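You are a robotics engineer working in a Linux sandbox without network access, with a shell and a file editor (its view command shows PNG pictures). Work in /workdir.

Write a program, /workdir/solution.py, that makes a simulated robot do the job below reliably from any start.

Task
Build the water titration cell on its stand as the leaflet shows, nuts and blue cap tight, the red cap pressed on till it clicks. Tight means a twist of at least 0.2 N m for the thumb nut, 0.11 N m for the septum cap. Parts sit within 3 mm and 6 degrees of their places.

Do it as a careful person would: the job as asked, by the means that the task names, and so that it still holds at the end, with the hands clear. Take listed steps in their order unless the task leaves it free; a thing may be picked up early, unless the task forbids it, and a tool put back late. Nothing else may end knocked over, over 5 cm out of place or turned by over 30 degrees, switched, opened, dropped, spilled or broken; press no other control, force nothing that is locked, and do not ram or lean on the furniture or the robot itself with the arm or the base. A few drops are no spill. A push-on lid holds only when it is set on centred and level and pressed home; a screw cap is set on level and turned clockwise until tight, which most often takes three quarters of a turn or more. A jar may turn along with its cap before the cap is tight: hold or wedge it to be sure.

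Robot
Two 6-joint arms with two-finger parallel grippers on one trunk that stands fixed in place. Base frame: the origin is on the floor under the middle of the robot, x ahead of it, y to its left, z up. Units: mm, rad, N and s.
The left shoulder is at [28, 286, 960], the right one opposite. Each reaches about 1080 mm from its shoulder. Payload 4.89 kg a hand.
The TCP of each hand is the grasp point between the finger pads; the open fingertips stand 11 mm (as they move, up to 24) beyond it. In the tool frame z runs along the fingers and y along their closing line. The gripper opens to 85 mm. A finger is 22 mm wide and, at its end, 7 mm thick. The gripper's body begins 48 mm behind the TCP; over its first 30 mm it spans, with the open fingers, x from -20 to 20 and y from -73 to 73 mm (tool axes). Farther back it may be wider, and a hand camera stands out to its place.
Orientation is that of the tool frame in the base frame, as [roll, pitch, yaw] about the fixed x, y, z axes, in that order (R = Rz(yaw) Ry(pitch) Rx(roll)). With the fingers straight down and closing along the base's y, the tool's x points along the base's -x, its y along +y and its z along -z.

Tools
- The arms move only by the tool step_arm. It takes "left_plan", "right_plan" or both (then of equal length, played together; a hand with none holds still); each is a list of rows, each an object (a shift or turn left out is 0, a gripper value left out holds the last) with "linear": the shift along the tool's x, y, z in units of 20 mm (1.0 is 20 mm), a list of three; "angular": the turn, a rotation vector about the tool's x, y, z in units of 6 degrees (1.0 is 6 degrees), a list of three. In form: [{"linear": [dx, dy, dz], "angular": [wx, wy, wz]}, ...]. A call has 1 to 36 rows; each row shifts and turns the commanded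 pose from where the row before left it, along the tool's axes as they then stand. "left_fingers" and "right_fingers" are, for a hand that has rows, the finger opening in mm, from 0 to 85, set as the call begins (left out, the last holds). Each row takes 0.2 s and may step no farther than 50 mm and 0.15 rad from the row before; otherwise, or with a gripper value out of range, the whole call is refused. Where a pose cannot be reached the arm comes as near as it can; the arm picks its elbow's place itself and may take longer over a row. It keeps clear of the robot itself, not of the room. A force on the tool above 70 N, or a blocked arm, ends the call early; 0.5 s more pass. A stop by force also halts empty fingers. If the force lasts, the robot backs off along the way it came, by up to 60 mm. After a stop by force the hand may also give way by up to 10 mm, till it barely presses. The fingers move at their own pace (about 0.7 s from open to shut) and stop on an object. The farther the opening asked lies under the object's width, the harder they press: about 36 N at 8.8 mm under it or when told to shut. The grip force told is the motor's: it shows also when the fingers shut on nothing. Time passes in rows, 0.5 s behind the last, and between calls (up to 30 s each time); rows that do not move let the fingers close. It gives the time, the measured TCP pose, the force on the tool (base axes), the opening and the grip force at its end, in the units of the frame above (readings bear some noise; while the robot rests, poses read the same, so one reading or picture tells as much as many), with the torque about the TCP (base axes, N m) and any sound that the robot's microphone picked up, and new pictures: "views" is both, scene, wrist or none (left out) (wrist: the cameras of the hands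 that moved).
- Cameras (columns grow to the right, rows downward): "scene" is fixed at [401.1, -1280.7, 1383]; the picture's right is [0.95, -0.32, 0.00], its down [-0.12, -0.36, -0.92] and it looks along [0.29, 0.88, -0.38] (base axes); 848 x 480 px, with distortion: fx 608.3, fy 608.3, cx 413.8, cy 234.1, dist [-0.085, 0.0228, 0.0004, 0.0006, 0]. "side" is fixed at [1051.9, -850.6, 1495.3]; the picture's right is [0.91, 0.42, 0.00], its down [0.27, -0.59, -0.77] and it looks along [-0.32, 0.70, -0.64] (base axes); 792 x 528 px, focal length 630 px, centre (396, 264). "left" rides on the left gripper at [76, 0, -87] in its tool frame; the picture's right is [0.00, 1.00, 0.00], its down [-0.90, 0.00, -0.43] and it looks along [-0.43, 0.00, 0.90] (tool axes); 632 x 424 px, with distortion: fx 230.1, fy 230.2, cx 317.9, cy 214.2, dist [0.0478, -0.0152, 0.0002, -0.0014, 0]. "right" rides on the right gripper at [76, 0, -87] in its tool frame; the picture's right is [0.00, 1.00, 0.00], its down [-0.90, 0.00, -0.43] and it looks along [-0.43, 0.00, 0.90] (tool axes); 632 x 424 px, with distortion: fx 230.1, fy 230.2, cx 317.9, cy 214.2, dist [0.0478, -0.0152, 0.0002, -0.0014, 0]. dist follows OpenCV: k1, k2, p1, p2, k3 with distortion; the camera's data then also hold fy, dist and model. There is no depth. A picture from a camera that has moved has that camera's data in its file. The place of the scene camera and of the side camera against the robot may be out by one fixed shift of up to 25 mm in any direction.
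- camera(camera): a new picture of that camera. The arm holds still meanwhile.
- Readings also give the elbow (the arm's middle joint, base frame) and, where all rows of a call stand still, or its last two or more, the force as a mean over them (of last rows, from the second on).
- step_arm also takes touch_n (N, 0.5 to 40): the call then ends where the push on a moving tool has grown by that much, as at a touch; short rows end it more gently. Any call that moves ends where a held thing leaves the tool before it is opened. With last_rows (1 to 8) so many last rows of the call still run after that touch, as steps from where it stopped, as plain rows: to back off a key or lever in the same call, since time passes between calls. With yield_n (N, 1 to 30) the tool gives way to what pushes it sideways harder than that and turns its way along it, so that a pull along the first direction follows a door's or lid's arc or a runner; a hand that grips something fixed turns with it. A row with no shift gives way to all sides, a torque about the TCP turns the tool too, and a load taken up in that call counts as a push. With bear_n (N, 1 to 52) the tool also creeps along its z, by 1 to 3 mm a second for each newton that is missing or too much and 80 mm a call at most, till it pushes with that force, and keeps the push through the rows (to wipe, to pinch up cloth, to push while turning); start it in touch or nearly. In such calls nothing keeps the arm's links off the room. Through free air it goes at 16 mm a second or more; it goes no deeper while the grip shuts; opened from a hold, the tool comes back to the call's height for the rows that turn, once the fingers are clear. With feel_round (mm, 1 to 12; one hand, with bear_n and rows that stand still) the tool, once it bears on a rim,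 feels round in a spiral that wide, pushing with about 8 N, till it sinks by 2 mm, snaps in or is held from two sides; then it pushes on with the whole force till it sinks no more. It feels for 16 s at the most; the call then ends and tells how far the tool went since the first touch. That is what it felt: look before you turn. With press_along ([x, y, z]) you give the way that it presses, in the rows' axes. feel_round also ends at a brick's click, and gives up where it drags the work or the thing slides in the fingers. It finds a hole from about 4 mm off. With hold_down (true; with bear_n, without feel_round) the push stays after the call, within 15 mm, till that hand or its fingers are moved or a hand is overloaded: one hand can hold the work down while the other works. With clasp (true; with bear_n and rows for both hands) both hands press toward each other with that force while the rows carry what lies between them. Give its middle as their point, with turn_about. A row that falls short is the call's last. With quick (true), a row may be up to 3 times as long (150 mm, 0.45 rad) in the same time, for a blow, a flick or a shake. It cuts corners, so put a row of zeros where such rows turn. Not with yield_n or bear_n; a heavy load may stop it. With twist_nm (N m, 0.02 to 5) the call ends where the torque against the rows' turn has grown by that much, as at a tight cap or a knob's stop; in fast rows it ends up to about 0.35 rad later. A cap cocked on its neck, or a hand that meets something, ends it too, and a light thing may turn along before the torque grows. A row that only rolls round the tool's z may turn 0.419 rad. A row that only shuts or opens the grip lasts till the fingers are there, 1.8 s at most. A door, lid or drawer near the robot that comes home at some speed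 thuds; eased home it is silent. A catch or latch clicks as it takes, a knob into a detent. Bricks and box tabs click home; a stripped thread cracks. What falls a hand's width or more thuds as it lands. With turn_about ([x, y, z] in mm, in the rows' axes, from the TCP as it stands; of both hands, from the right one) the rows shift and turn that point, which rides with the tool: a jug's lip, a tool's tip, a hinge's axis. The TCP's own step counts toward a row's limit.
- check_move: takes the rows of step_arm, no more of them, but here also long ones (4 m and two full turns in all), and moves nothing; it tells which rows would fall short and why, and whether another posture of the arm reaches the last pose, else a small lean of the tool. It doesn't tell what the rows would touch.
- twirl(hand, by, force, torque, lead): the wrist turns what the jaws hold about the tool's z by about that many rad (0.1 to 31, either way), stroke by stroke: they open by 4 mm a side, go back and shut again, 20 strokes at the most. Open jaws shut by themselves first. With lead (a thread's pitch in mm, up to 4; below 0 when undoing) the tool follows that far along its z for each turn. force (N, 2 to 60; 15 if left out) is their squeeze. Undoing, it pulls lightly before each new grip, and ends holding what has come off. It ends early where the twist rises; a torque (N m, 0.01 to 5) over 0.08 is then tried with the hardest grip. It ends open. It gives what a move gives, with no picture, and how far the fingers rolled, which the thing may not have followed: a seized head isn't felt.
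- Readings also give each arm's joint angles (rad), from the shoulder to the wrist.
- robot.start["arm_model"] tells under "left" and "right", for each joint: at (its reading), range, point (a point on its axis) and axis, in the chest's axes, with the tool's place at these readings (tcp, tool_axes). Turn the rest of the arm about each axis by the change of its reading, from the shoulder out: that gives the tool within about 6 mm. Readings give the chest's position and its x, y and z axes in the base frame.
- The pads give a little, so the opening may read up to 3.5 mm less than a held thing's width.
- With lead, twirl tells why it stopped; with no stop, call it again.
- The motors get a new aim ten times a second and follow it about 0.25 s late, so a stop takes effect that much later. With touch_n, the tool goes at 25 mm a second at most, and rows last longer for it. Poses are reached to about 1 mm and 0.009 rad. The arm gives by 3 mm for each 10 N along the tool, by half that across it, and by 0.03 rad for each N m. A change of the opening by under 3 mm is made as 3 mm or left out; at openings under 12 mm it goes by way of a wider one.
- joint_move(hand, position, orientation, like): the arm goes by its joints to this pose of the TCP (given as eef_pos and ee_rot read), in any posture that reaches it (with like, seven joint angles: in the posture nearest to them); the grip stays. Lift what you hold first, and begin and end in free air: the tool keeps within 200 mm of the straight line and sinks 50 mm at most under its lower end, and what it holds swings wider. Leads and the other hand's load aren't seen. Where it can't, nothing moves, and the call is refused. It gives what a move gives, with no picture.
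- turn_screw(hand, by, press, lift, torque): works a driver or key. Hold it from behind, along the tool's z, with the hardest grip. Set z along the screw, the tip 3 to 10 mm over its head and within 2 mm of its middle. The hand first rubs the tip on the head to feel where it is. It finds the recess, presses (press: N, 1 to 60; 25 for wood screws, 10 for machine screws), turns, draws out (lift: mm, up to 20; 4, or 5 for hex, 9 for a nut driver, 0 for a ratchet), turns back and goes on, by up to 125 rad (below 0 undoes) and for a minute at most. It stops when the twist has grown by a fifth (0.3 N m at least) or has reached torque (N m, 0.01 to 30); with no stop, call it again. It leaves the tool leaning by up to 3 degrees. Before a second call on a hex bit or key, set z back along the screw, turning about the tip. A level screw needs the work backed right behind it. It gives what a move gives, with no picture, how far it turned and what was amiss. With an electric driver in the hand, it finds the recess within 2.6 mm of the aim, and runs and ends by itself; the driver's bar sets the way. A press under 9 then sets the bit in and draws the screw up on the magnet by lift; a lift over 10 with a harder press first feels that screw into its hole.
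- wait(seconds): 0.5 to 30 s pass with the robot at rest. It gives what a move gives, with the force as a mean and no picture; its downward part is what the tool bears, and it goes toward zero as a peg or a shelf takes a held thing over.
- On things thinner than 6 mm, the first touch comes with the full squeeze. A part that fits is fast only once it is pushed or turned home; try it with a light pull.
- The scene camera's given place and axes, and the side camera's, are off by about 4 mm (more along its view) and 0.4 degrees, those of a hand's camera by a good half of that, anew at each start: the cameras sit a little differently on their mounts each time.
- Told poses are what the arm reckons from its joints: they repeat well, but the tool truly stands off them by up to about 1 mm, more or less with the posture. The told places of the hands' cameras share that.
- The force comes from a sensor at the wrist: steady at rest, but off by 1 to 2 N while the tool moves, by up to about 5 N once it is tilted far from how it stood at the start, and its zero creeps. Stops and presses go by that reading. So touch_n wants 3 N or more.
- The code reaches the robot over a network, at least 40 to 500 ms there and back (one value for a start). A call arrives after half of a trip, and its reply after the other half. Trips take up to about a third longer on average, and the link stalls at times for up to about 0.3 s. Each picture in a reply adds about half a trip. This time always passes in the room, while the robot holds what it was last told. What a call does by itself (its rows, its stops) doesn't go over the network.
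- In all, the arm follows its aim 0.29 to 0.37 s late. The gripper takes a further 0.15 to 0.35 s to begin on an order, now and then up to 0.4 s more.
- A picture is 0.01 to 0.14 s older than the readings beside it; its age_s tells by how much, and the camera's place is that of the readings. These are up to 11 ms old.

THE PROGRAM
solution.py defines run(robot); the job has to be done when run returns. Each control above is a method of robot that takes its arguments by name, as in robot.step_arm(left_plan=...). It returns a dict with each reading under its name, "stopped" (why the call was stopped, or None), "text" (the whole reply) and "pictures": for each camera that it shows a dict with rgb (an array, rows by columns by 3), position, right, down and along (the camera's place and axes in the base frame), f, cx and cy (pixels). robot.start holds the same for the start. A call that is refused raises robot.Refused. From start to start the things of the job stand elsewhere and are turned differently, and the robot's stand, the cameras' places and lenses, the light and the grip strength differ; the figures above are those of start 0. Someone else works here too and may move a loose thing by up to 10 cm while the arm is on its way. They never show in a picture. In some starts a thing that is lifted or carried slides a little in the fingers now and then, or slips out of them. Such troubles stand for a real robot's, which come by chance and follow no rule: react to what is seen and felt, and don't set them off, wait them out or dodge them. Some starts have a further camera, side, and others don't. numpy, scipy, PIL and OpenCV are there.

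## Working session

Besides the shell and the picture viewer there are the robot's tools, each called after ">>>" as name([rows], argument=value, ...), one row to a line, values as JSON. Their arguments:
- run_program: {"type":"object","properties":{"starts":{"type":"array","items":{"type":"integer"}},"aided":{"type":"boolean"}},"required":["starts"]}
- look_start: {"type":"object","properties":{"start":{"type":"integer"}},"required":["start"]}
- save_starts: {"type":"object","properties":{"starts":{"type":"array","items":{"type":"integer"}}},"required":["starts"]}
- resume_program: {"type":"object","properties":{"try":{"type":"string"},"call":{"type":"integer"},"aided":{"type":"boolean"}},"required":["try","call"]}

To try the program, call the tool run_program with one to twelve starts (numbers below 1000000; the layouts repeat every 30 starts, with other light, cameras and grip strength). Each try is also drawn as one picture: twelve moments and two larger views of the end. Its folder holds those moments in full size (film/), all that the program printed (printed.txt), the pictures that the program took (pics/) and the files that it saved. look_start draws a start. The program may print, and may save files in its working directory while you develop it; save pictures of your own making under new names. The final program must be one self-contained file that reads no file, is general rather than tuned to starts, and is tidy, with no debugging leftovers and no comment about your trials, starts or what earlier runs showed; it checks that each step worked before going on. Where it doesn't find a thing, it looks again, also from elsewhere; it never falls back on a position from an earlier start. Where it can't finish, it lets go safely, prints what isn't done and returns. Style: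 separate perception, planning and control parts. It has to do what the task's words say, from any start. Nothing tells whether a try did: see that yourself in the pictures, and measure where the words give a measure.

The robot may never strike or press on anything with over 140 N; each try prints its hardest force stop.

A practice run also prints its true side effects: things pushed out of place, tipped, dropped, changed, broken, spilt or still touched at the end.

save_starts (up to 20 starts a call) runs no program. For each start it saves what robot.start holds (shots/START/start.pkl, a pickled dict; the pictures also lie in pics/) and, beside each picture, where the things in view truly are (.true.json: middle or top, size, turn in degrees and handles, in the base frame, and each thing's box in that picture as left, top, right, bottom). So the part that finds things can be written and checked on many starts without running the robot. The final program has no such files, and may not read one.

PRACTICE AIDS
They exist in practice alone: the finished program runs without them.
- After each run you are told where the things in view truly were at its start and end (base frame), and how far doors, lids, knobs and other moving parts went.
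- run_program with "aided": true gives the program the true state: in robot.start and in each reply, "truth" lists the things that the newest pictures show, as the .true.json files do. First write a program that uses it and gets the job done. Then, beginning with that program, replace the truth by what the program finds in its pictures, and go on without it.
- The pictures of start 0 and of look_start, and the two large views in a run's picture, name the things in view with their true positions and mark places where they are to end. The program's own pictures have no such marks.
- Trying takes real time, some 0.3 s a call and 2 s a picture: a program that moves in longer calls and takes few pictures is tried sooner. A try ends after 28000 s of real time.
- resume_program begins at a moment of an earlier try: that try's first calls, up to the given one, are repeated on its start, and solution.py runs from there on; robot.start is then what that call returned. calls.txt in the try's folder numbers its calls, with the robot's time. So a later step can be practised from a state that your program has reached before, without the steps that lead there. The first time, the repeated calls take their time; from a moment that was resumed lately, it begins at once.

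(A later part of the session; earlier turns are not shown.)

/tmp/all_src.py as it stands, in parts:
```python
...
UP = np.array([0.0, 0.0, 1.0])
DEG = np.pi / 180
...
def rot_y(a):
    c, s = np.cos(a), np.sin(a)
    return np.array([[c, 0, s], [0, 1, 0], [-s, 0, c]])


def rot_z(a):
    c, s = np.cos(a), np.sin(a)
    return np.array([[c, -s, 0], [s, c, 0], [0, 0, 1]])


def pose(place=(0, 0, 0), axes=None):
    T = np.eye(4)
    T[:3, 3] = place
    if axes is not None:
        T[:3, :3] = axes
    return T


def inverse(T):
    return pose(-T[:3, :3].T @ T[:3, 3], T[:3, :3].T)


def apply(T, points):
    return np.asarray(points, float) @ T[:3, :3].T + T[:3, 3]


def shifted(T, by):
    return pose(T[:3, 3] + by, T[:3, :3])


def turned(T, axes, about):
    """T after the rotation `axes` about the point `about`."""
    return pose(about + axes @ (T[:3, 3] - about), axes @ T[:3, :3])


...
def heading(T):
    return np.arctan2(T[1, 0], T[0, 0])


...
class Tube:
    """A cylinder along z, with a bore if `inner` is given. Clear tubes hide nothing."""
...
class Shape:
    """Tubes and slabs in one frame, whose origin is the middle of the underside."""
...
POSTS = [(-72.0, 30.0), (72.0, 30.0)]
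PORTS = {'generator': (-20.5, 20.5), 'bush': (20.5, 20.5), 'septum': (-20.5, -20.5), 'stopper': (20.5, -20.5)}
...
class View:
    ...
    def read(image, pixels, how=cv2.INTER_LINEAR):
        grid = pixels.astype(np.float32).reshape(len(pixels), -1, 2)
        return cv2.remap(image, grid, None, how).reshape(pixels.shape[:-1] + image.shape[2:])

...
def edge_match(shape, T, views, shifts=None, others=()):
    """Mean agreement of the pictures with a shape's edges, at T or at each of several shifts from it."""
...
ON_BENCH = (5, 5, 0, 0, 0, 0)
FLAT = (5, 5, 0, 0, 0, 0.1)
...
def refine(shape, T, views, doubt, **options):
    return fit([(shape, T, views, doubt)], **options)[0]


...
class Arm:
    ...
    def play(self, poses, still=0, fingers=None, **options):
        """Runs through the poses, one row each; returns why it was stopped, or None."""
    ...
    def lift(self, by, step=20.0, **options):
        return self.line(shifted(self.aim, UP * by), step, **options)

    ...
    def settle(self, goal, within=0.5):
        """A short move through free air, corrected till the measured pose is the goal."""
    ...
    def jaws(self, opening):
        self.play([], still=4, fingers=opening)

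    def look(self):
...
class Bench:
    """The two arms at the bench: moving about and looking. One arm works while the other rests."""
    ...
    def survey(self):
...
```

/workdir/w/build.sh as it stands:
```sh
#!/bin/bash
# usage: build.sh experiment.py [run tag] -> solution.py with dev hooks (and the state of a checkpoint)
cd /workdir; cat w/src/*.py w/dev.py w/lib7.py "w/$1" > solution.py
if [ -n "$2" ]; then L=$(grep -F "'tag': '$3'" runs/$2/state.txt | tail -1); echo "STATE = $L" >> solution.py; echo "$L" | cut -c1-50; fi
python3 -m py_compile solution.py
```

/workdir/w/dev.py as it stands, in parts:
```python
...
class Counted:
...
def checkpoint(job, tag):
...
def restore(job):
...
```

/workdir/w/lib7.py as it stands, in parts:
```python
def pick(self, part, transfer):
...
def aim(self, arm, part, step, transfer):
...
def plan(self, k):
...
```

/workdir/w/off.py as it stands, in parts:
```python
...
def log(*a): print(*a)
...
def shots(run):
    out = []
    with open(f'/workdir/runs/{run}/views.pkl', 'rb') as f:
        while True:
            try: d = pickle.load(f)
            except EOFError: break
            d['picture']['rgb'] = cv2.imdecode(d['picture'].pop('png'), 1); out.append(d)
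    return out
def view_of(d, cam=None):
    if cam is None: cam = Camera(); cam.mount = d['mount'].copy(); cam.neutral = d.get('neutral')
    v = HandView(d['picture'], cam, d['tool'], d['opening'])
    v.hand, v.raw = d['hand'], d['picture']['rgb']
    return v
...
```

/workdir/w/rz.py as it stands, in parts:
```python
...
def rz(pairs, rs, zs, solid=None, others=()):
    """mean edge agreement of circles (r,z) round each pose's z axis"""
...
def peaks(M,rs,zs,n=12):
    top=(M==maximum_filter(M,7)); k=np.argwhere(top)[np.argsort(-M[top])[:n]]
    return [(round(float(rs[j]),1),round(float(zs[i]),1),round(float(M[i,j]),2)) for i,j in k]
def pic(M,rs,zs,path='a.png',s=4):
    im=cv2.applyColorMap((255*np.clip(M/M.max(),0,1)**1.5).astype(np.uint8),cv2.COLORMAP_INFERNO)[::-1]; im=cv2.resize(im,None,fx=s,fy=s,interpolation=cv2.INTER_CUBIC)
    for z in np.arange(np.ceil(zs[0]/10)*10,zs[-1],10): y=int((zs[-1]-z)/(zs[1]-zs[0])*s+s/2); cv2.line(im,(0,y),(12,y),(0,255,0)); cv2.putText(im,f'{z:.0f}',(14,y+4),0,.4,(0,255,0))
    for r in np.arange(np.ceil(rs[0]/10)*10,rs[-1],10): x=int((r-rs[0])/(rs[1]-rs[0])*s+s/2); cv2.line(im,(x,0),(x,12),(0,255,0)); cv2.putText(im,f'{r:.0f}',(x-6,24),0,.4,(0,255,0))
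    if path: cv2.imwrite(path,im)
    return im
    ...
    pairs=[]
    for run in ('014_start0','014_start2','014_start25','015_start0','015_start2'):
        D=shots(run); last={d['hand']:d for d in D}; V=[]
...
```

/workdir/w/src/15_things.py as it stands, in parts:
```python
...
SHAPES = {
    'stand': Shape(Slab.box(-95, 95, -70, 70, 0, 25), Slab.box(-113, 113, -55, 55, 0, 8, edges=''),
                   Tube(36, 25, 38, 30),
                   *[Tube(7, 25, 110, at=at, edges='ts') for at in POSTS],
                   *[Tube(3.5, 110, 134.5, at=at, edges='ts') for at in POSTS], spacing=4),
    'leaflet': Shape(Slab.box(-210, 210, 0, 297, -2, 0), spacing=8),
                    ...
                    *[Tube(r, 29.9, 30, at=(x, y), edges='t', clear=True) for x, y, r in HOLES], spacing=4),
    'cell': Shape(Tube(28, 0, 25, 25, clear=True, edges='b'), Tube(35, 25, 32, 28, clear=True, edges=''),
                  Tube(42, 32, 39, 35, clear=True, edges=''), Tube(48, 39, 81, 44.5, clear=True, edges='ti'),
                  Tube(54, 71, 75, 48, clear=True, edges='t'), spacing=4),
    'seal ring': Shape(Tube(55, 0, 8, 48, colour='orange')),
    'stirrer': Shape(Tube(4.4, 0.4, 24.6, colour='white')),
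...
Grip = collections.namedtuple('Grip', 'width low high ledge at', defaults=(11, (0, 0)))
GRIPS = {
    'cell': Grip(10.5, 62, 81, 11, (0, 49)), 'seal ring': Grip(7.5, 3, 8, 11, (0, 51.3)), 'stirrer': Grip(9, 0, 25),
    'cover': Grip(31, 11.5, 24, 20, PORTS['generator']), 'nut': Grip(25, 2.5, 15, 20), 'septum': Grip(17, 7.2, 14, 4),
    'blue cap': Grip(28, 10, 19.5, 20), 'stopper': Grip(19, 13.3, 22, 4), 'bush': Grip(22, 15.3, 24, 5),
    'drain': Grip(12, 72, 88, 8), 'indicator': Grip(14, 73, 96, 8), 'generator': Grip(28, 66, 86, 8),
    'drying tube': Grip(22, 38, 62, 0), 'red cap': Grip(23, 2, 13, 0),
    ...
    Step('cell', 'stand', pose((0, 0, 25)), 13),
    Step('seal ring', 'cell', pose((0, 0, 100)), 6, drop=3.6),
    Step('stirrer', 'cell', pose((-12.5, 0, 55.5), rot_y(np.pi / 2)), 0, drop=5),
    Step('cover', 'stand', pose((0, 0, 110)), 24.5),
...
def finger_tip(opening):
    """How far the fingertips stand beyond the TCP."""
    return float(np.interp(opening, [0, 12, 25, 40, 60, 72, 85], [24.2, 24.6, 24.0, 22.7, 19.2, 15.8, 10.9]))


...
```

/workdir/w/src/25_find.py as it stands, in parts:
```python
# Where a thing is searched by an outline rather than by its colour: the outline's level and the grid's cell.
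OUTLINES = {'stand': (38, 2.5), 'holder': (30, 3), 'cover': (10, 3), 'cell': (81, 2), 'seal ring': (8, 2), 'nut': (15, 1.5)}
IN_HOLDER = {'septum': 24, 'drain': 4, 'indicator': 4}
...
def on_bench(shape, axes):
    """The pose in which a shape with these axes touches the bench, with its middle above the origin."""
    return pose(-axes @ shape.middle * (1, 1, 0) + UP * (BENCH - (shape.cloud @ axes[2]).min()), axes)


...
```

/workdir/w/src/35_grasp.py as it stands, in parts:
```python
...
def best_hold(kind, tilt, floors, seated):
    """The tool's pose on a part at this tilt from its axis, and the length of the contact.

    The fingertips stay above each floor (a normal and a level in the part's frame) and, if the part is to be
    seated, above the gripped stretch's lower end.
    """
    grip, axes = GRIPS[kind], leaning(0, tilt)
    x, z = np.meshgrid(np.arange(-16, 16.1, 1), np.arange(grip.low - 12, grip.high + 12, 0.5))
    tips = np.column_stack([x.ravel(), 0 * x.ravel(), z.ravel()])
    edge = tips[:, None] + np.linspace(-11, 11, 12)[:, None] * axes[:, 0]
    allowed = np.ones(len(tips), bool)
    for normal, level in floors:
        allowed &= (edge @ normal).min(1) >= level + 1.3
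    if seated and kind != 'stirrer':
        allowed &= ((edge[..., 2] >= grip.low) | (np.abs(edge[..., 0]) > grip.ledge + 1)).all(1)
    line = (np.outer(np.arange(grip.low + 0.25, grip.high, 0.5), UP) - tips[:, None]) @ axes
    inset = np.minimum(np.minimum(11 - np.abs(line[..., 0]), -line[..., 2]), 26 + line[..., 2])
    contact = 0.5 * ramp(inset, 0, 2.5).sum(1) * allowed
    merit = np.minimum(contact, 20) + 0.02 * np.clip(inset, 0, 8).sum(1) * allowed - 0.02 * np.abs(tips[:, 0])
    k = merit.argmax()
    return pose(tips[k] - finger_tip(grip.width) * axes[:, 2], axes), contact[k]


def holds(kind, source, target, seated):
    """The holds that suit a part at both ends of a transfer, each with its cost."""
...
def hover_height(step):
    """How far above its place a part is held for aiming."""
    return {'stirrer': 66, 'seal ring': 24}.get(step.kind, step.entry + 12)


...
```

View /workdir/w/a.png

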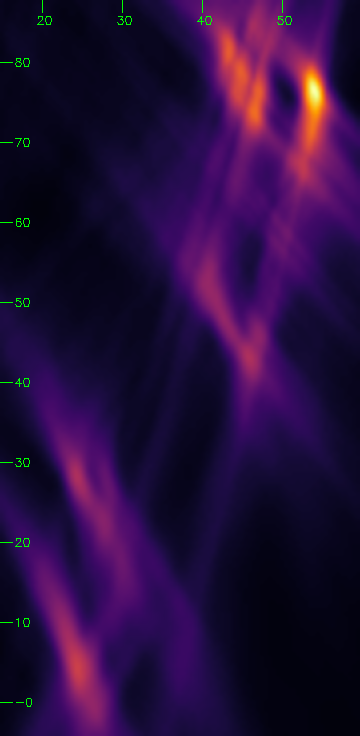

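```bash
cd /workdir/w; python3 - <<'E'
p='src/15_things.py'; s=open(p).read()
a=s.index("    'cell': Shape("); b=s.index("    'seal ring': Shape")
s=s[:a]+"""    'cell': Shape(Tube(27.5, 0, 28, 24.5, clear=True, edges='i'), Tube(24.5, 0, 4.5, clear=True, edges='t'),
                  Tube(34, 28, 33, 28, clear=True, edges=''), Tube(41, 33, 42, 34, clear=True, edges=''),
                  Tube(46.5, 42, 81, 43.5, clear=True, edges='ib'), Tube(54, 73, 77, 46.5, clear=True, edges='tj'), spacing=4),
"""+s[b:]
s=s.replace("Grip(10.5, 62, 81, 11, (0, 49))","Grip(11.5, 62, 81, 11, (0, 48.3))")
s=s.replace("pose((0, 0, 100)), 6, drop=3.6),","pose((0, 0, 102)), 4, drop=2),").replace("pose((-12.5, 0, 55.5), rot_y(np.pi / 2)), 0, drop=5),","pose((-12.5, 0, 34), rot_y(np.pi / 2)), 0, drop=32),")
open(p,'w').write(s)
p='src/25_find.py'; s=open(p).read()
s=s.replace("'cell': (81, 2)","'cell': (77, 2)")
open(p,'w').write(s)
p='src/35_grasp.py'; s=open(p).read()
s=s.replace("{'stirrer': 66, 'seal ring': 24}","{'stirrer': 56, 'seal ring': 22}")
s=s.replace("merit = np.minimum(contact, 20) + 0.02 * np.clip(inset, 0, 8).sum(1) * allowed - 0.02 * np.abs(tips[:, 0])",
 "merit = np.minimum(contact, 22) + 0.02 * np.clip(inset, 0, 8).sum(1) * allowed - 0.02 * np.abs(tips[:, 0])")
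open(p,'w').write(s)
E
sed -i 's/view_of(d,C\[d\[.hand.\]\],False)/view_of(d,C[d["hand"]])/' t14.py; python3 - <<'E'
import sys; sys.path.insert(0,'/workdir/w')
from off import *
sh=SHAPES['stirrer']; T=on_bench(sh,rot_y(np.pi/2))
for c,h in list(holds('stirrer',T,T,True))[:3]: print(c,h[:3,3],apply(h,(0,0,finger_tip(9))))
E
python3 t14.py 0 2 18 27 | tail -22
cat > exp9.py <<'E'
def screw(arm, axis, step, strokes=14, by=90 * DEG):
    for n in range(strokes):
        way = [turned(arm.aim, rot_z(-a), axis) for a in np.linspace(0, by, 13)[1:]]
        start = arm.aim
        stop = arm.play([arm.aim] * 4 + way, fingers=0, bear_n=4, twist_nm=step.twist)
        log('  stroke', n, 'z', arm.pose[2, 3], 'turned', (heading(arm.pose) - heading(start)) / DEG % 360 - 360, 'Tz', arm.torque[2])
        if stop: log(arm.reply['text']); break
        z = arm.pose[2, 3]; arm.aim = shifted(arm.aim, UP * (z - arm.aim[2, 3]))
        back = [turned(arm.aim, rot_z(a), axis) for a in np.linspace(0, by, 13)[1:]]
        arm.play([arm.aim] * 4 + back, fingers=GRIPS[step.kind].width + 8)


def run(robot):
    job = Bench(Counted(robot))
    if not restore(job):
        job.survey(); checkpoint(job, 'survey')
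    for k in range(sum(p.fitted for p in job.scene.parts), 6):
        step, part, tr = plan(job, k)
        arm = pick(job, part, tr)
        target = aim(job, arm, part, step, tr)
        checkpoint(job, f'hover{k}')
        goal = target @ inverse(part.in_hand)
        above = max(step.entry, 8) + 4
        arm.settle(shifted(goal, UP * above))
        arm.lift(-(above + 4 * (k != 2)), 2, touch_n=4)
        log('left', arm.pose[:3, 3] - goal[:3, 3])
        if step.twist:
            arm.look()
            screw(arm, target[:3, 3], step)
            log('left', arm.pose[:3, 3] - goal[:3, 3])
        arm.jaws(arm.opening + 6); arm.lift(70 if k == 2 else 40); part.pose = shifted(target, -UP * step.drop); part.fitted = True; part.in_hand = None
        arm.play([], still=2, fingers=60)
        arm.look()
        checkpoint(job, f'done{k}')
E
./build.sh exp9.py
```

```text
0.3076923076923077 [-21.5   0.   11. ] [ 3.  0. 11.]
1.796805306078341 [-23.26   0.    14.09] [ 1.   0.  17.5]
1.796805306078341 [-23.26   0.    11.91] [1.  0.  8.5]
0: stand 0.78 leaf 0.75 [ 40. 209.] | 10s
2: stand 0.78 leaf 0.84 [-33. 222.] | 9s
18: stand 0.78 leaf 0.81 [ 33. 209.] | stirrer 0.44/0.23 e3.1 a-3 | 9s
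27: stand 0.79 leaf 0.77 [-16. 232.] | generator 0.57/0.32 e2.8 a0 | drain 0.50/0.13 e2.7 a1 | 10s
holder       score min/med 0.71 0.77 wrong max 0.54 err 0.74 t 0.85
cover        score min/med 0.7 0.71 wrong max 0.08 err 0.73 t 0.82
cell         score min/med 0.64 0.65 wrong max 0.2 err 1.13 t 0.22
seal ring    score min/med 0.95 0.95 wrong max 0.0 err 1.3 t 0.25
generator    score min/med 0.57 0.69 wrong max 0.36 err 1.02 t 0.48
blue cap     score min/med 0.77 0.79 wrong max 0.67 err 1.57 t 0.3
red cap      score min/med 0.72 0.81 wrong max 0.0 err 0.81 t 0.17
indicator    score min/med 0.51 0.52 wrong max 0.1 err 0.89 t 0.92
drain        score min/med 0.5 0.55 wrong max 0.21 err 1.07 t 0.93
septum       score min/med 0.55 0.59 wrong max 0.23 err 1.01 t 0.41
stopper      score min/med 0.65 0.73 wrong max 0.5 err 1.05 t 0.36
drying tube  score min/med 0.47 0.58 wrong max 0.18 err 1.2 t 0.6
nut          score min/med 0.58 0.68 wrong max 0.34 err 0.9 t 0.38
bush         score min/med 0.43 0.63 wrong max 0.52 err 0.47 t 1.43
stirrer      score min/med 0.44 0.6 wrong max 0.23 err 1.6 t 0.37
```

```bash
cd /workdir/w; python3 - <<'E'
p='src/35_grasp.py'; s=open(p).read()
s=s.replace("""    merit = np.minimum(contact, 22) + 0.02 * np.clip(inset, 0, 8).sum(1) * allowed - 0.02 * np.abs(tips[:, 0])
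""","""    merit = np.minimum(contact, 22) + 0.02 * np.clip(inset, 0, 8).sum(1) * allowed - 0.02 * np.abs(tips[:, 0])
    merit -= 0.01 * np.abs(tips[:, 2] - (grip.low + grip.high) / 2)
""")
open(p,'w').write(s)
E
sed -i 's/fingers=0, bear_n=4, twist_nm=step.twist)/fingers=0, bear_n=4, twist_nm=step.twist, press_along=(-UP @ arm.aim[:3, :3]).tolist())/' exp9.py; ./build.sh exp9.py
```

```text
(no output)
```

>>> run_program(starts=[0,2])

```text
start 0: the program ran to its end; ended at 419 s after 157 calls; force stops 0; side effects: none; picture: runs/016_start0/film.png
truly, at the start (base frame, mm): titration cell middle [769.0, 54.0, 780.0], turned 117.0 degrees; cell stirrer middle [814.0, -247.0, 745.0], turned -116.0 degrees; seal ring middle [1048.0, 291.0, 744.0], turned 91.0 degrees; cell cover middle [736.0, 237.0, 752.0], turned 3.0 degrees; septum middle [865.0, -424.0, 771.0], turned -105.0 degrees; electrode bush middle [687.0, -181.0, 752.0], turned -177.0 degrees; bored stopper middle [793.0, -457.0, 751.0], turned 2.0 degrees; indicator electrode middle [917.0, -414.0, 794.0], turned -105.0 degrees; drain tube middle [904.0, -459.0, 788.0], turned -105.0 degrees; generator electrode middle [702.0, -257.0, 783.0], turned 89.0 degrees; drying tube middle [997.0, -81.0, 775.0], turned -42.0 degrees; thumb nut middle [876.0, -236.0, 747.0], turned 155.0 degrees; thumb nut middle [773.0, -177.0, 747.0], turned 141.0 degrees; septum cap middle [989.0, -218.0, 750.0], turned -38.0 degrees; drying tube cap middle [712.0, -110.0, 746.0], turned 175.0 degrees; electrode holder middle [899.0, -386.0, 755.0], turned -105.0 degrees
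truly, at the end (base frame, mm): titration cell middle [871.0, -80.0, 806.0], turned 107.0 degrees; cell stirrer middle [870.0, -76.0, 775.0], turned -85.0 degrees; seal ring middle [871.0, -80.0, 846.0], turned 77.0 degrees; cell cover middle [869.0, -80.0, 862.0], turned -90.0 degrees; septum middle [865.0, -424.0, 771.0], turned -105.0 degrees; electrode bush middle [687.0, -181.0, 752.0], turned -177.0 degrees; bored stopper middle [793.0, -457.0, 751.0], turned 2.0 degrees; indicator electrode middle [917.0, -414.0, 794.0], turned -105.0 degrees; drain tube middle [904.0, -459.0, 788.0], turned -105.0 degrees; generator electrode middle [702.0, -257.0, 783.0], turned 89.0 degrees; drying tube middle [997.0, -81.0, 775.0], turned -42.0 degrees; thumb nut middle [1022.0, -71.0, 752.0], turned 97.0 degrees; thumb nut middle [900.0, -152.0, 871.0], turned -7.0 degrees; septum cap middle [989.0, -218.0, 750.0], turned -38.0 degrees; drying tube cap middle [712.0, -110.0, 746.0], turned 175.0 degrees; leaflet middle [1171.0, -107.0, 873.0], turned -83.0 degrees

start 2: the program ran to its end; ended at 502 s after 180 calls; force stops 0; side effects: none; picture: runs/016_start2/film.png
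truly, at the start (base frame, mm): titration cell middle [907.0, 165.0, 780.0], turned -128.0 degrees; cell stirrer middle [612.0, 85.0, 745.0], turned -175.0 degrees; seal ring middle [898.0, 346.0, 744.0], turned -1.0 degrees; cell cover middle [700.0, 281.0, 752.0], turned 119.0 degrees; septum middle [866.0, -381.0, 771.0], turned -74.0 degrees; electrode bush middle [618.0, -7.0, 752.0], turned 53.0 degrees; bored stopper middle [702.0, 11.0, 751.0], turned 163.0 degrees; indicator electrode middle [905.0, -346.0, 794.0], turned -74.0 degrees; drain tube middle [917.0, -391.0, 788.0], turned -74.0 degrees; generator electrode middle [710.0, -242.0, 783.0], turned 137.0 degrees; drying tube middle [733.0, -337.0, 775.0], turned 98.0 degrees; thumb nut middle [683.0, -56.0, 747.0], turned -10.0 degrees; thumb nut middle [703.0, -135.0, 747.0], turned 140.0 degrees; septum cap middle [625.0, -139.0, 750.0], turned -55.0 degrees; drying tube cap middle [660.0, -205.0, 746.0], turned 167.0 degrees
truly, at the end (base frame, mm): titration cell middle [821.0, -30.0, 806.0], turned -140.0 degrees; cell stirrer middle [615.0, 78.0, 745.0], turned -176.0 degrees; seal ring middle [821.0, -31.0, 846.0], turned -28.0 degrees; cell cover middle [820.0, -30.0, 862.0], turned -90.0 degrees; septum middle [866.0, -381.0, 771.0], turned -74.0 degrees; electrode bush middle [618.0, -7.0, 752.0], turned 53.0 degrees; bored stopper middle [702.0, 11.0, 751.0], turned 163.0 degrees; indicator electrode middle [905.0, -346.0, 794.0], turned -74.0 degrees; drain tube middle [917.0, -391.0, 788.0], turned -74.0 degrees; generator electrode middle [710.0, -242.0, 783.0], turned 137.0 degrees; drying tube middle [733.0, -337.0, 775.0], turned 98.0 degrees; thumb nut middle [850.0, -102.0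, 871.0], turned -143.0 degrees; thumb nut middle [850.0, 42.0, 871.0], turned 9.0 degrees; septum cap middle [625.0, -139.0, 750.0], turned -55.0 degrees; drying tube cap middle [660.0, -205.0, 746.0], turned 167.0 degrees; electrode holder middle [876.0, -330.0, 755.0], turned -74.0 degrees
```

```bash
cd /workdir/runs; for s in 0 2; do grep -E "^plan|seen|in hand|^  stand|^left \[|stroke " 016_start$s/log.txt | cut -c1-150; done; sed -n '/checkpoint hover4/,/stroke 2/p' 016_start2/log.txt | cut -c1-330
```

```text
plan cell right 1.7 tilt 2.4148365394514667e-06 hold [ 0.   48.3  86.58] 21.5
  seen cell [ 0.22 -0.22  0.  ] 0.63
  in hand [-1.99  0.74  1.07] [-0.47  0.08 -0.  ] 0.6
  stand [ 0.56 -0.28 -0.71] -0.1131538156822598 0.4322523824694677
left [0.21 0.41 0.64]
plan seal ring left 7.2 tilt 22.000000000000117 hold [ -0.16 -51.3   30.17] 17.5
  seen seal ring [-0.23 -0.36  0.  ] 0.94
  in hand [-0.9   0.21 -0.05] [-0.37 -0.39  0.33] 0.78
  stand [ 0.43  0.53 -0.18] 0.053940081896894934 0.41097247162397615
left [ 0.53 -0.16  0.05]
plan stirrer right 4.1 tilt 1.7075472925031877e-06 hold [22.5  0.  12.5] 19
  seen stirrer [ 0.31 -0.64  0.66] 0.54
  in hand [ 1.11 -0.66  0.45] [-0.01 11.58  0.88] 0.23
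  stand [-0.17  0.42 -0.56] -0.05114915432944235 0.4887340879140146
left [ 0.06 -0.08 -0.16]
plan cover right 3.9 tilt 8.000000000000346 hold [-19.28  21.72  36.75] 41
  seen cover [ 0.37 -0.26  0.  ] 0.59
  in hand [ 0.73  0.79 -0.09] [ 0.45 -0.69  0.15] 0.42
  stand [-0.4  -0.79  0.02] -0.014153646691594465 0.7504254355666184
left [ 0.1  -0.01 22.07]
plan nut right 4.5 tilt 15.000000000000192 hold [ 1.79  0.   28.68] 35
  seen nut [ 1.24 -0.05  0.  ] 0.63
  in hand [ 1.43 -0.09 -2.5 ] [-0.08  3.12  0.06] 0.48
  stand [0.53 0.64 0.16] -0.09352025424091517 0.44513164129865734
left [-0.28  0.32 16.73]
  stroke 0 z 903.7 turned -90.07958271386917 Tz -0.07
  stroke 1 z 901.7 turned -89.85039959581684 Tz -0.04
  stroke 2 z 901.6 turned -33.28884789710082 Tz -0.04
left [ 1.82 -0.08 14.33]
plan nut right 2.1 tilt 2.4148365394514667e-06 hold [ 0.   0.  26.5] 35
  seen nut [ 0.7  -0.16  0.  ] 0.68
  in hand [-0.29 -0.07 -0.05] [-0.14 -1.79 -0.01] 0.55
  stand [-0.07  1.1  -0.38] -0.09839885044720102 0.7111747059427198
left [ 0.27 -0.36  8.82]
  stroke 0 z 894.4 turned -90.07958271386917 Tz 0.03
  stroke 1 z 892.2 turned -90.1941742728954 Tz 0.04
  stroke 2 z 888.5 turned -89.90769537532992 Tz 0.02
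  stroke 3 z 885.7 turned -90.07958271386917 Tz 0.05
  stroke 4 z 885.7 turned -89.67851225727759 Tz 0.04
  stroke 5 z 885.8 turned -89.79310381630376 Tz 0.07
  stroke 6 z 885.8 turned -89.964991154843 Tz 0.06
  stroke 7 z 885.7 turned -89.50662491873834 Tz 0.08
  stroke 8 z 885.8 turned -89.50662491873834 Tz 0.12
  stroke 9 z 885.7 turned -89.67851225727759 Tz 0.1
  stroke 10 z 885.7 turned -89.6212164777645 Tz 0.11
  stroke 11 z 885.7 turned -89.67851225727759 Tz 0.11
  stroke 12 z 885.9 turned -89.67851225727759 Tz 0.1
  stroke 13 z 885.6 turned -89.39203335971217 Tz 0.1
left [ 1.07 -1.36 -1.38]
plan cell left 2.4 tilt 1.2074182697257333e-06 hold [  0.   -48.3   86.58] 21.5
  seen cell [0.8  0.25 0.  ] 0.8
  in hand [-0.17 -1.92  0.4 ] [ 1.07  0.46 -0.02] 0.61
  stand [ 1.1  -0.24 -0.05] 0.05987857437127836 0.5070424094201439
left [ 0.58 -0.22  1.55]
plan seal ring left 3.0 tilt 1.2074182697257333e-06 hold [  0.   -51.3   27.45] 17.5
  seen seal ring [ 0.79 -0.26  0.  ] 0.93
  in hand [-1.16 -0.14  0.  ] [-1.02 -0.38  0.  ] 0.82
  stand [ 1.2  -0.03 -0.25] 0.1262187885287009 0.6418630530395399
left [ 0.37 -0.78 -1.46]
plan stirrer left 3.1 tilt 1.2074182697257333e-06 hold [22.5  0.  12.5] 19
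  seen stirrer [-0.99 -0.14  0.33] 0.54
  in hand [ 0.65  0.01 -0.18] [ 0.   -0.97 -0.12] -0.0
  stand [ 0.03 -1.3  -0.32] 0.019380028138179094 0.546733789485417
left [ 0.16  0.51 -0.29]
plan cover left 2.6 tilt 1.2074182697257333e-06 hold [-20.5   20.5   34.98] 41
  seen cover [ 1.3  -0.35  0.  ] 0.71
  in hand [ 0.11  0.82 -2.12] [-0.57 -0.2  -0.1 ] 0.4
  stand [-1.44 -0.24 -0.2 ] 0.015020261778608204 0.7591668464977218
left [ 0.62 -0.11  2.73]
plan nut left 2.1 tilt 1.2074182697257333e-06 hold [ 0.   0.  26.5] 35
  seen nut [ 1.01 -0.53  0.  ] 0.69
  in hand [0.59 0.19 0.09] [ 0.33  0.88 -0.01] 0.61
  stand [ 0.06 -0.09  0.25] -0.013360656788653832 0.6314964611520137
left [ 0.55  0.18 12.36]
  stroke 0 z 894.5 turned -89.6212164777645 Tz 0.05
  stroke 1 z 893.3 turned -89.50662491873834 Tz 0.04
  stroke 2 z 891.2 turned -89.85039959581684 Tz 0.04
  stroke 3 z 889.2 turned -89.50662491873834 Tz 0.05
  stroke 4 z 888.1 turned -89.6212164777645 Tz 0.03
  stroke 5 z 886.2 turned -89.85039959581684 Tz 0.05
  stroke 6 z 885.1 turned -89.85039959581678 Tz 0.05
  stroke 7 z 884.4 turned -89.6212164777645 Tz 0.05
  stroke 8 z 884.3 turned -89.22014602117292 Tz 0.05
  stroke 9 z 884.4 turned -89.44932913922531 Tz 0.04
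  stroke 10 z 884.1 turned -89.39203335971217 Tz 0.07
  stroke 11 z 884.3 turned -89.85039959581684 Tz 0.04
  stroke 12 z 884.2 turned -89.10555446214681 Tz 0.08
  stroke 13 z 884.2 turned -89.10555446214681 Tz 0.08
left [ 1.45 -3.12 -3.04]
plan nut right 2.8 tilt 1.2074182697257333e-06 hold [ 0.   0.  26.5] 35
  seen nut [0.39 0.47 0.  ] 0.74
  in hand [0.2  0.16 0.03] [-0.07 -0.94 -0.01] 0.52
  stand [-0.24  1.04 -0.33] -0.09170851707076919 0.7044475385103348
left [ 0.52 -0.4  12.82]
  stroke 0 z 894.1 turned -89.56392069825148 Tz 0.03
  stroke 1 z 891.0 turned -89.56392069825148 Tz 0.03
  stroke 2 z 887.9 turned -89.56392069825148 Tz 0.02
  stroke 3 z 885.4 turned -89.67851225727759 Tz 0.02
  stroke 4 z 884.6 turned -89.39203335971223 Tz 0.04
  stroke 5 z 884.6 turned -89.39203335971223 Tz 0.03
  stroke 6 z 884.3 turned -89.27744180068606 Tz 0.07
  stroke 7 z 884.5 turned -89.50662491873834 Tz 0.05
  stroke 8 z 884.5 turned -89.44932913922531 Tz 0.05
  stroke 9 z 884.4 turned -89.27744180068606 Tz 0.08
  stroke 10 z 884.6 turned -89.50662491873834 Tz 0.05
  stroke 11 z 884.8 turned -89.62121647776456 Tz 0.03
  stroke 12 z 884.7 turned -89.56392069825148 Tz 0.05
  stroke 13 z 884.8 turned -89.56392069825148 Tz 0.04
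left [ 4.12  0.1  -1.88]
== checkpoint hover4 call 98 cpu 15
   #99 189s l [849.5  41.7 905.2] off [-0.5  0.3 -0.3] F [-0.7 -0.6  0.3] T [ 0.07 -0.1   0.02] w 25.7 43.8   
   #100 190s l [850.   40.8 905.6] off [-0.4 -0.3 -0.3] F [-0.6 -0.4  0.1] T [ 0.05 -0.08  0.02] w 25.7 43.8   
   #101 192s l [850.5  41.6 899.4] off [ 0.1  0.5 16. ] F [-0.3  0.6 -0.7] T [0.12 0.   0.02] w 25.7 43.8 {'touch_n': 4} stopped in row 6 (left hand): the force on the tool changed by as much as was asked; the commanded pose now lies on the row's line, as far along as the tool got 
left [ 0.55  0.18 12.36]
   shot 23
   #103 196s l [849.8  42.1 894.5] off [ 0.2  1.3 -4.9] F [1.2 6.2 2.2] T [ 0.03 -0.01  0.05] w 24.2 44.3 {'bear_n': 4, 'twist_nm': 0.32, 'press_along': [0.01, -0.01, 1.0], 'fingers': 0.0}  
  stroke 0 z 894.5 turned -89.6212164777645 Tz 0.05
   #104 202s l [850.2  41.2 893.7] off [-0.3 -0.4 -0.8] F [-0.3 -0.3 -0.1] T [ 0.04 -0.03  0.01] w 33.1 0.1 {'fingers': 33.0}  
   #105 207s l [849.8  41.8 893.3] off [ 0.2  1.  -1.2] F [0.3 5.2 4.6] T [0.08 0.   0.04] w 24.2 43.9 {'bear_n': 4, 'twist_nm': 0.32, 'press_along': [0.01, -0.01, 1.0], 'fingers': 0.0}  
  stroke 1 z 893.3 turned -89.50662491873834 Tz 0.04
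   #106 212s l [850.4  40.8 891.6] off [-0.1 -0.8 -1.7] F [-0.3 -0.4  0.1] T [ 0.04 -0.03  0.01] w 33.1 0.1 {'fingers': 33.0}  
   #107 217s l [849.6  41.9 891.2] off [-0.   1.1 -2.1] F [-0.6  5.2  3.8] T [ 0.11 -0.05  0.04] w 24.2 44.0 {'bear_n': 4, 'twist_nm': 0.32, 'press_along': [0.01, -0.01, 1.0], 'fingers': 0.0}  
  stroke 2 z 891.2 turned -89.85039959581684 Tz 0.04
```

```bash
cd /workdir/w; cat > t18.py <<'E'
from rz import *
# cover on the stand / on the bench, close views
P={k:[] for k in list(PORTS)+['hole','stud']}; off={k:[] for k in list(PORTS)+['L','R']}
for run in ('015_start0','016_start0','016_start2'):
    D=shots(run)
    for d in D[8:]:
        v=view_of(d); TH={k:(T,f,ih) for k,T,f,ih in d['things']}; S=TH['stand'][0]
        C,f,ih=TH['cover']
        if np.linalg.norm(v.eye-S[:3,3]-UP*130)<230 and not f and (ih is None):
            S=refine(SHAPES['stand'],S,[v],FLAT)
            for at in POSTS:
                T=refine(Shape(Tube(7,25,110,edges='ts'),Tube(3.8,110,134,edges='ts')),S@pose((*at,0)),[v],ON_BENCH,reaches=(3,2,1.5)); P['stud'].append((v,T))
        if ih is not None and not f: continue
        if np.linalg.norm(v.eye-C[:3,3])>230: continue
        C=refine(SHAPES['cover'],C,[v],FLAT); m=edge_match(SHAPES['cover'],C,[v])
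        if m<0.5: continue
        for pc,(k) in zip(SHAPES['cover'].pieces[1:5],('generator','bush','septum','stopper')):
            sh=Shape(Tube(pc.outer,pc.low,pc.high,pc.inner,edges='ti')); T=refine(sh,C@pose(pc.at),[v],ON_BENCH,reaches=(2,1.5)); 
            if edge_match(sh,T,[v])>0.4: P[k].append((v,T)); off[k].append((inverse(C)@T)[:2,3])
        if not f:
          for at,k in zip(POSTS,'LR'):
            sh=Shape(Tube(4.4,9.9,10,edges='t',clear=True)); T=refine(sh,C@pose((*at,0)),[v],ON_BENCH,reaches=(2,1.5))
            if edge_match(sh,T,[v])>0.4: P['hole'].append((v,T)); off[k].append((inverse(C)@T)[:2,3])
ims=[]
for k,pairs in P.items():
    rs=np.arange(2,18,.2); zs=np.arange(104,140,.2) if k=='stud' else np.arange(-2,34,.2); M=rz(pairs,rs,zs); print(k,len(pairs),peaks(M,rs,zs,5)); ims.append(pic(M,rs,zs,None,2))
for k,o in off.items(): print(k,len(o),np.median(o,0),np.std(o,0))
cv2.imwrite('a.png',np.hstack(ims))
E
python3 t18.py; grep -A12 "plan stirrer" ../runs/016_start2/log.txt | cut -c1-150
```

```text
generator 11 [(11.0, 23.2, 0.97), (15.0, 24.6, 0.7), (13.2, 18.8, 0.67), (11.4, 10.8, 0.47), (17.8, 10.8, 0.43)]
bush 12 [(8.0, 23.2, 0.97), (11.6, 24.6, 0.55), (11.2, 7.8, 0.46), (15.0, 14.4, 0.39), (7.8, 3.2, 0.39)]
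septum 11 [(5.6, 23.2, 0.97), (9.2, 24.0, 0.78), (9.8, 19.0, 0.55), (8.0, 19.2, 0.54), (9.6, 11.2, 0.5)]
stopper 12 [(6.4, 23.2, 0.97), (10.8, 11.0, 0.46), (10.8, 17.6, 0.46), (10.0, 24.2, 0.42), (13.2, 14.4, 0.4)]
hole 3 [(4.6, 9.6, 0.96), (3.4, 6.2, 0.86), (14.8, 11.0, 0.46), (2.2, 14.2, 0.4), (2.0, 15.0, 0.4)]
stud 44 [(3.0, 134.8, 0.77), (7.0, 110.0, 0.61), (4.2, 131.2, 0.35), (2.0, 131.6, 0.31), (3.4, 110.6, 0.3)]
generator 11 [-20.6   20.53] [0.1 0.1]
bush 12 [20.57 20.43] [0.17 0.16]
septum 11 [-20.55 -20.64] [0.11 0.14]
stopper 12 [ 20.51 -20.47] [0.14 0.18]
L 2 [-72.31  29.67] [0.   0.01]
R 1 [72.35 30.25] [0. 0.]
plan stirrer left 3.1 tilt 1.2074182697257333e-06 hold [22.5  0.  12.5] 19
   #55 111s l [612.   84.9 813.6] off [0.1 0.6 0.2] F [ 0.  -0.7  0.8] T [0.1  0.   0.02] w 18.7 0.0 {'fingers': 19.0}  
   shot 15
  seen stirrer [-0.99 -0.14  0.33] 0.54
   #57 112s l [610.4  83.6 813.8] off [-0.1 -0.4  0.2] F [-0.3 -0.4 -0.3] T [ 0.06 -0.03  0.01] w 18.7 0.1   
   #58 115s l [610.6  83.5 768.2] off [ 0.1 -0.5 -0.1] F [ 0.1 -0.6  0.3] T [0.07 0.01 0.02] w 18.7 0.1 {'touch_n': 4}  
   #59 116s l [610.   84.4 768.4] off [-0.3 -0.1 -0.2] F [ 0.4 -0.5  0.5] T [0.06 0.06 0.02] w 18.7 0.1   
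   #60 117s l [610.8  83.5 768.4] off [ 0.  -0.7 -0.3] F [-0.1 -0.5  0.3] T [0.07 0.   0.03] w 18.7 0.1   
   #61 119s l [611.   83.4 773. ] off [ 0.2 -0.8  4.3] F [-1.1 -0.9  6.8] T [0.01 0.08 0.02] w 0.0 35.6 {'fingers': 0.0}  
   #62 121s l [610.9  83.7 784. ] off [ 0.1 -0.5  0.3] F [-0.5 -0.4 -0.1] T [ 0.08 -0.04  0.01] w 0.0 35.0   
   #63 125s l [818.3 -30.8 889.8] off [-0.6 -0.4  0.8] F [-0.3  0.1  0.3] T [-0.03 -0.04  0.02] w 0.0 35.0   
   shot 16
  in hand [ 0.65  0.01 -0.18] [ 0.   -0.97 -0.12] -0.0
```

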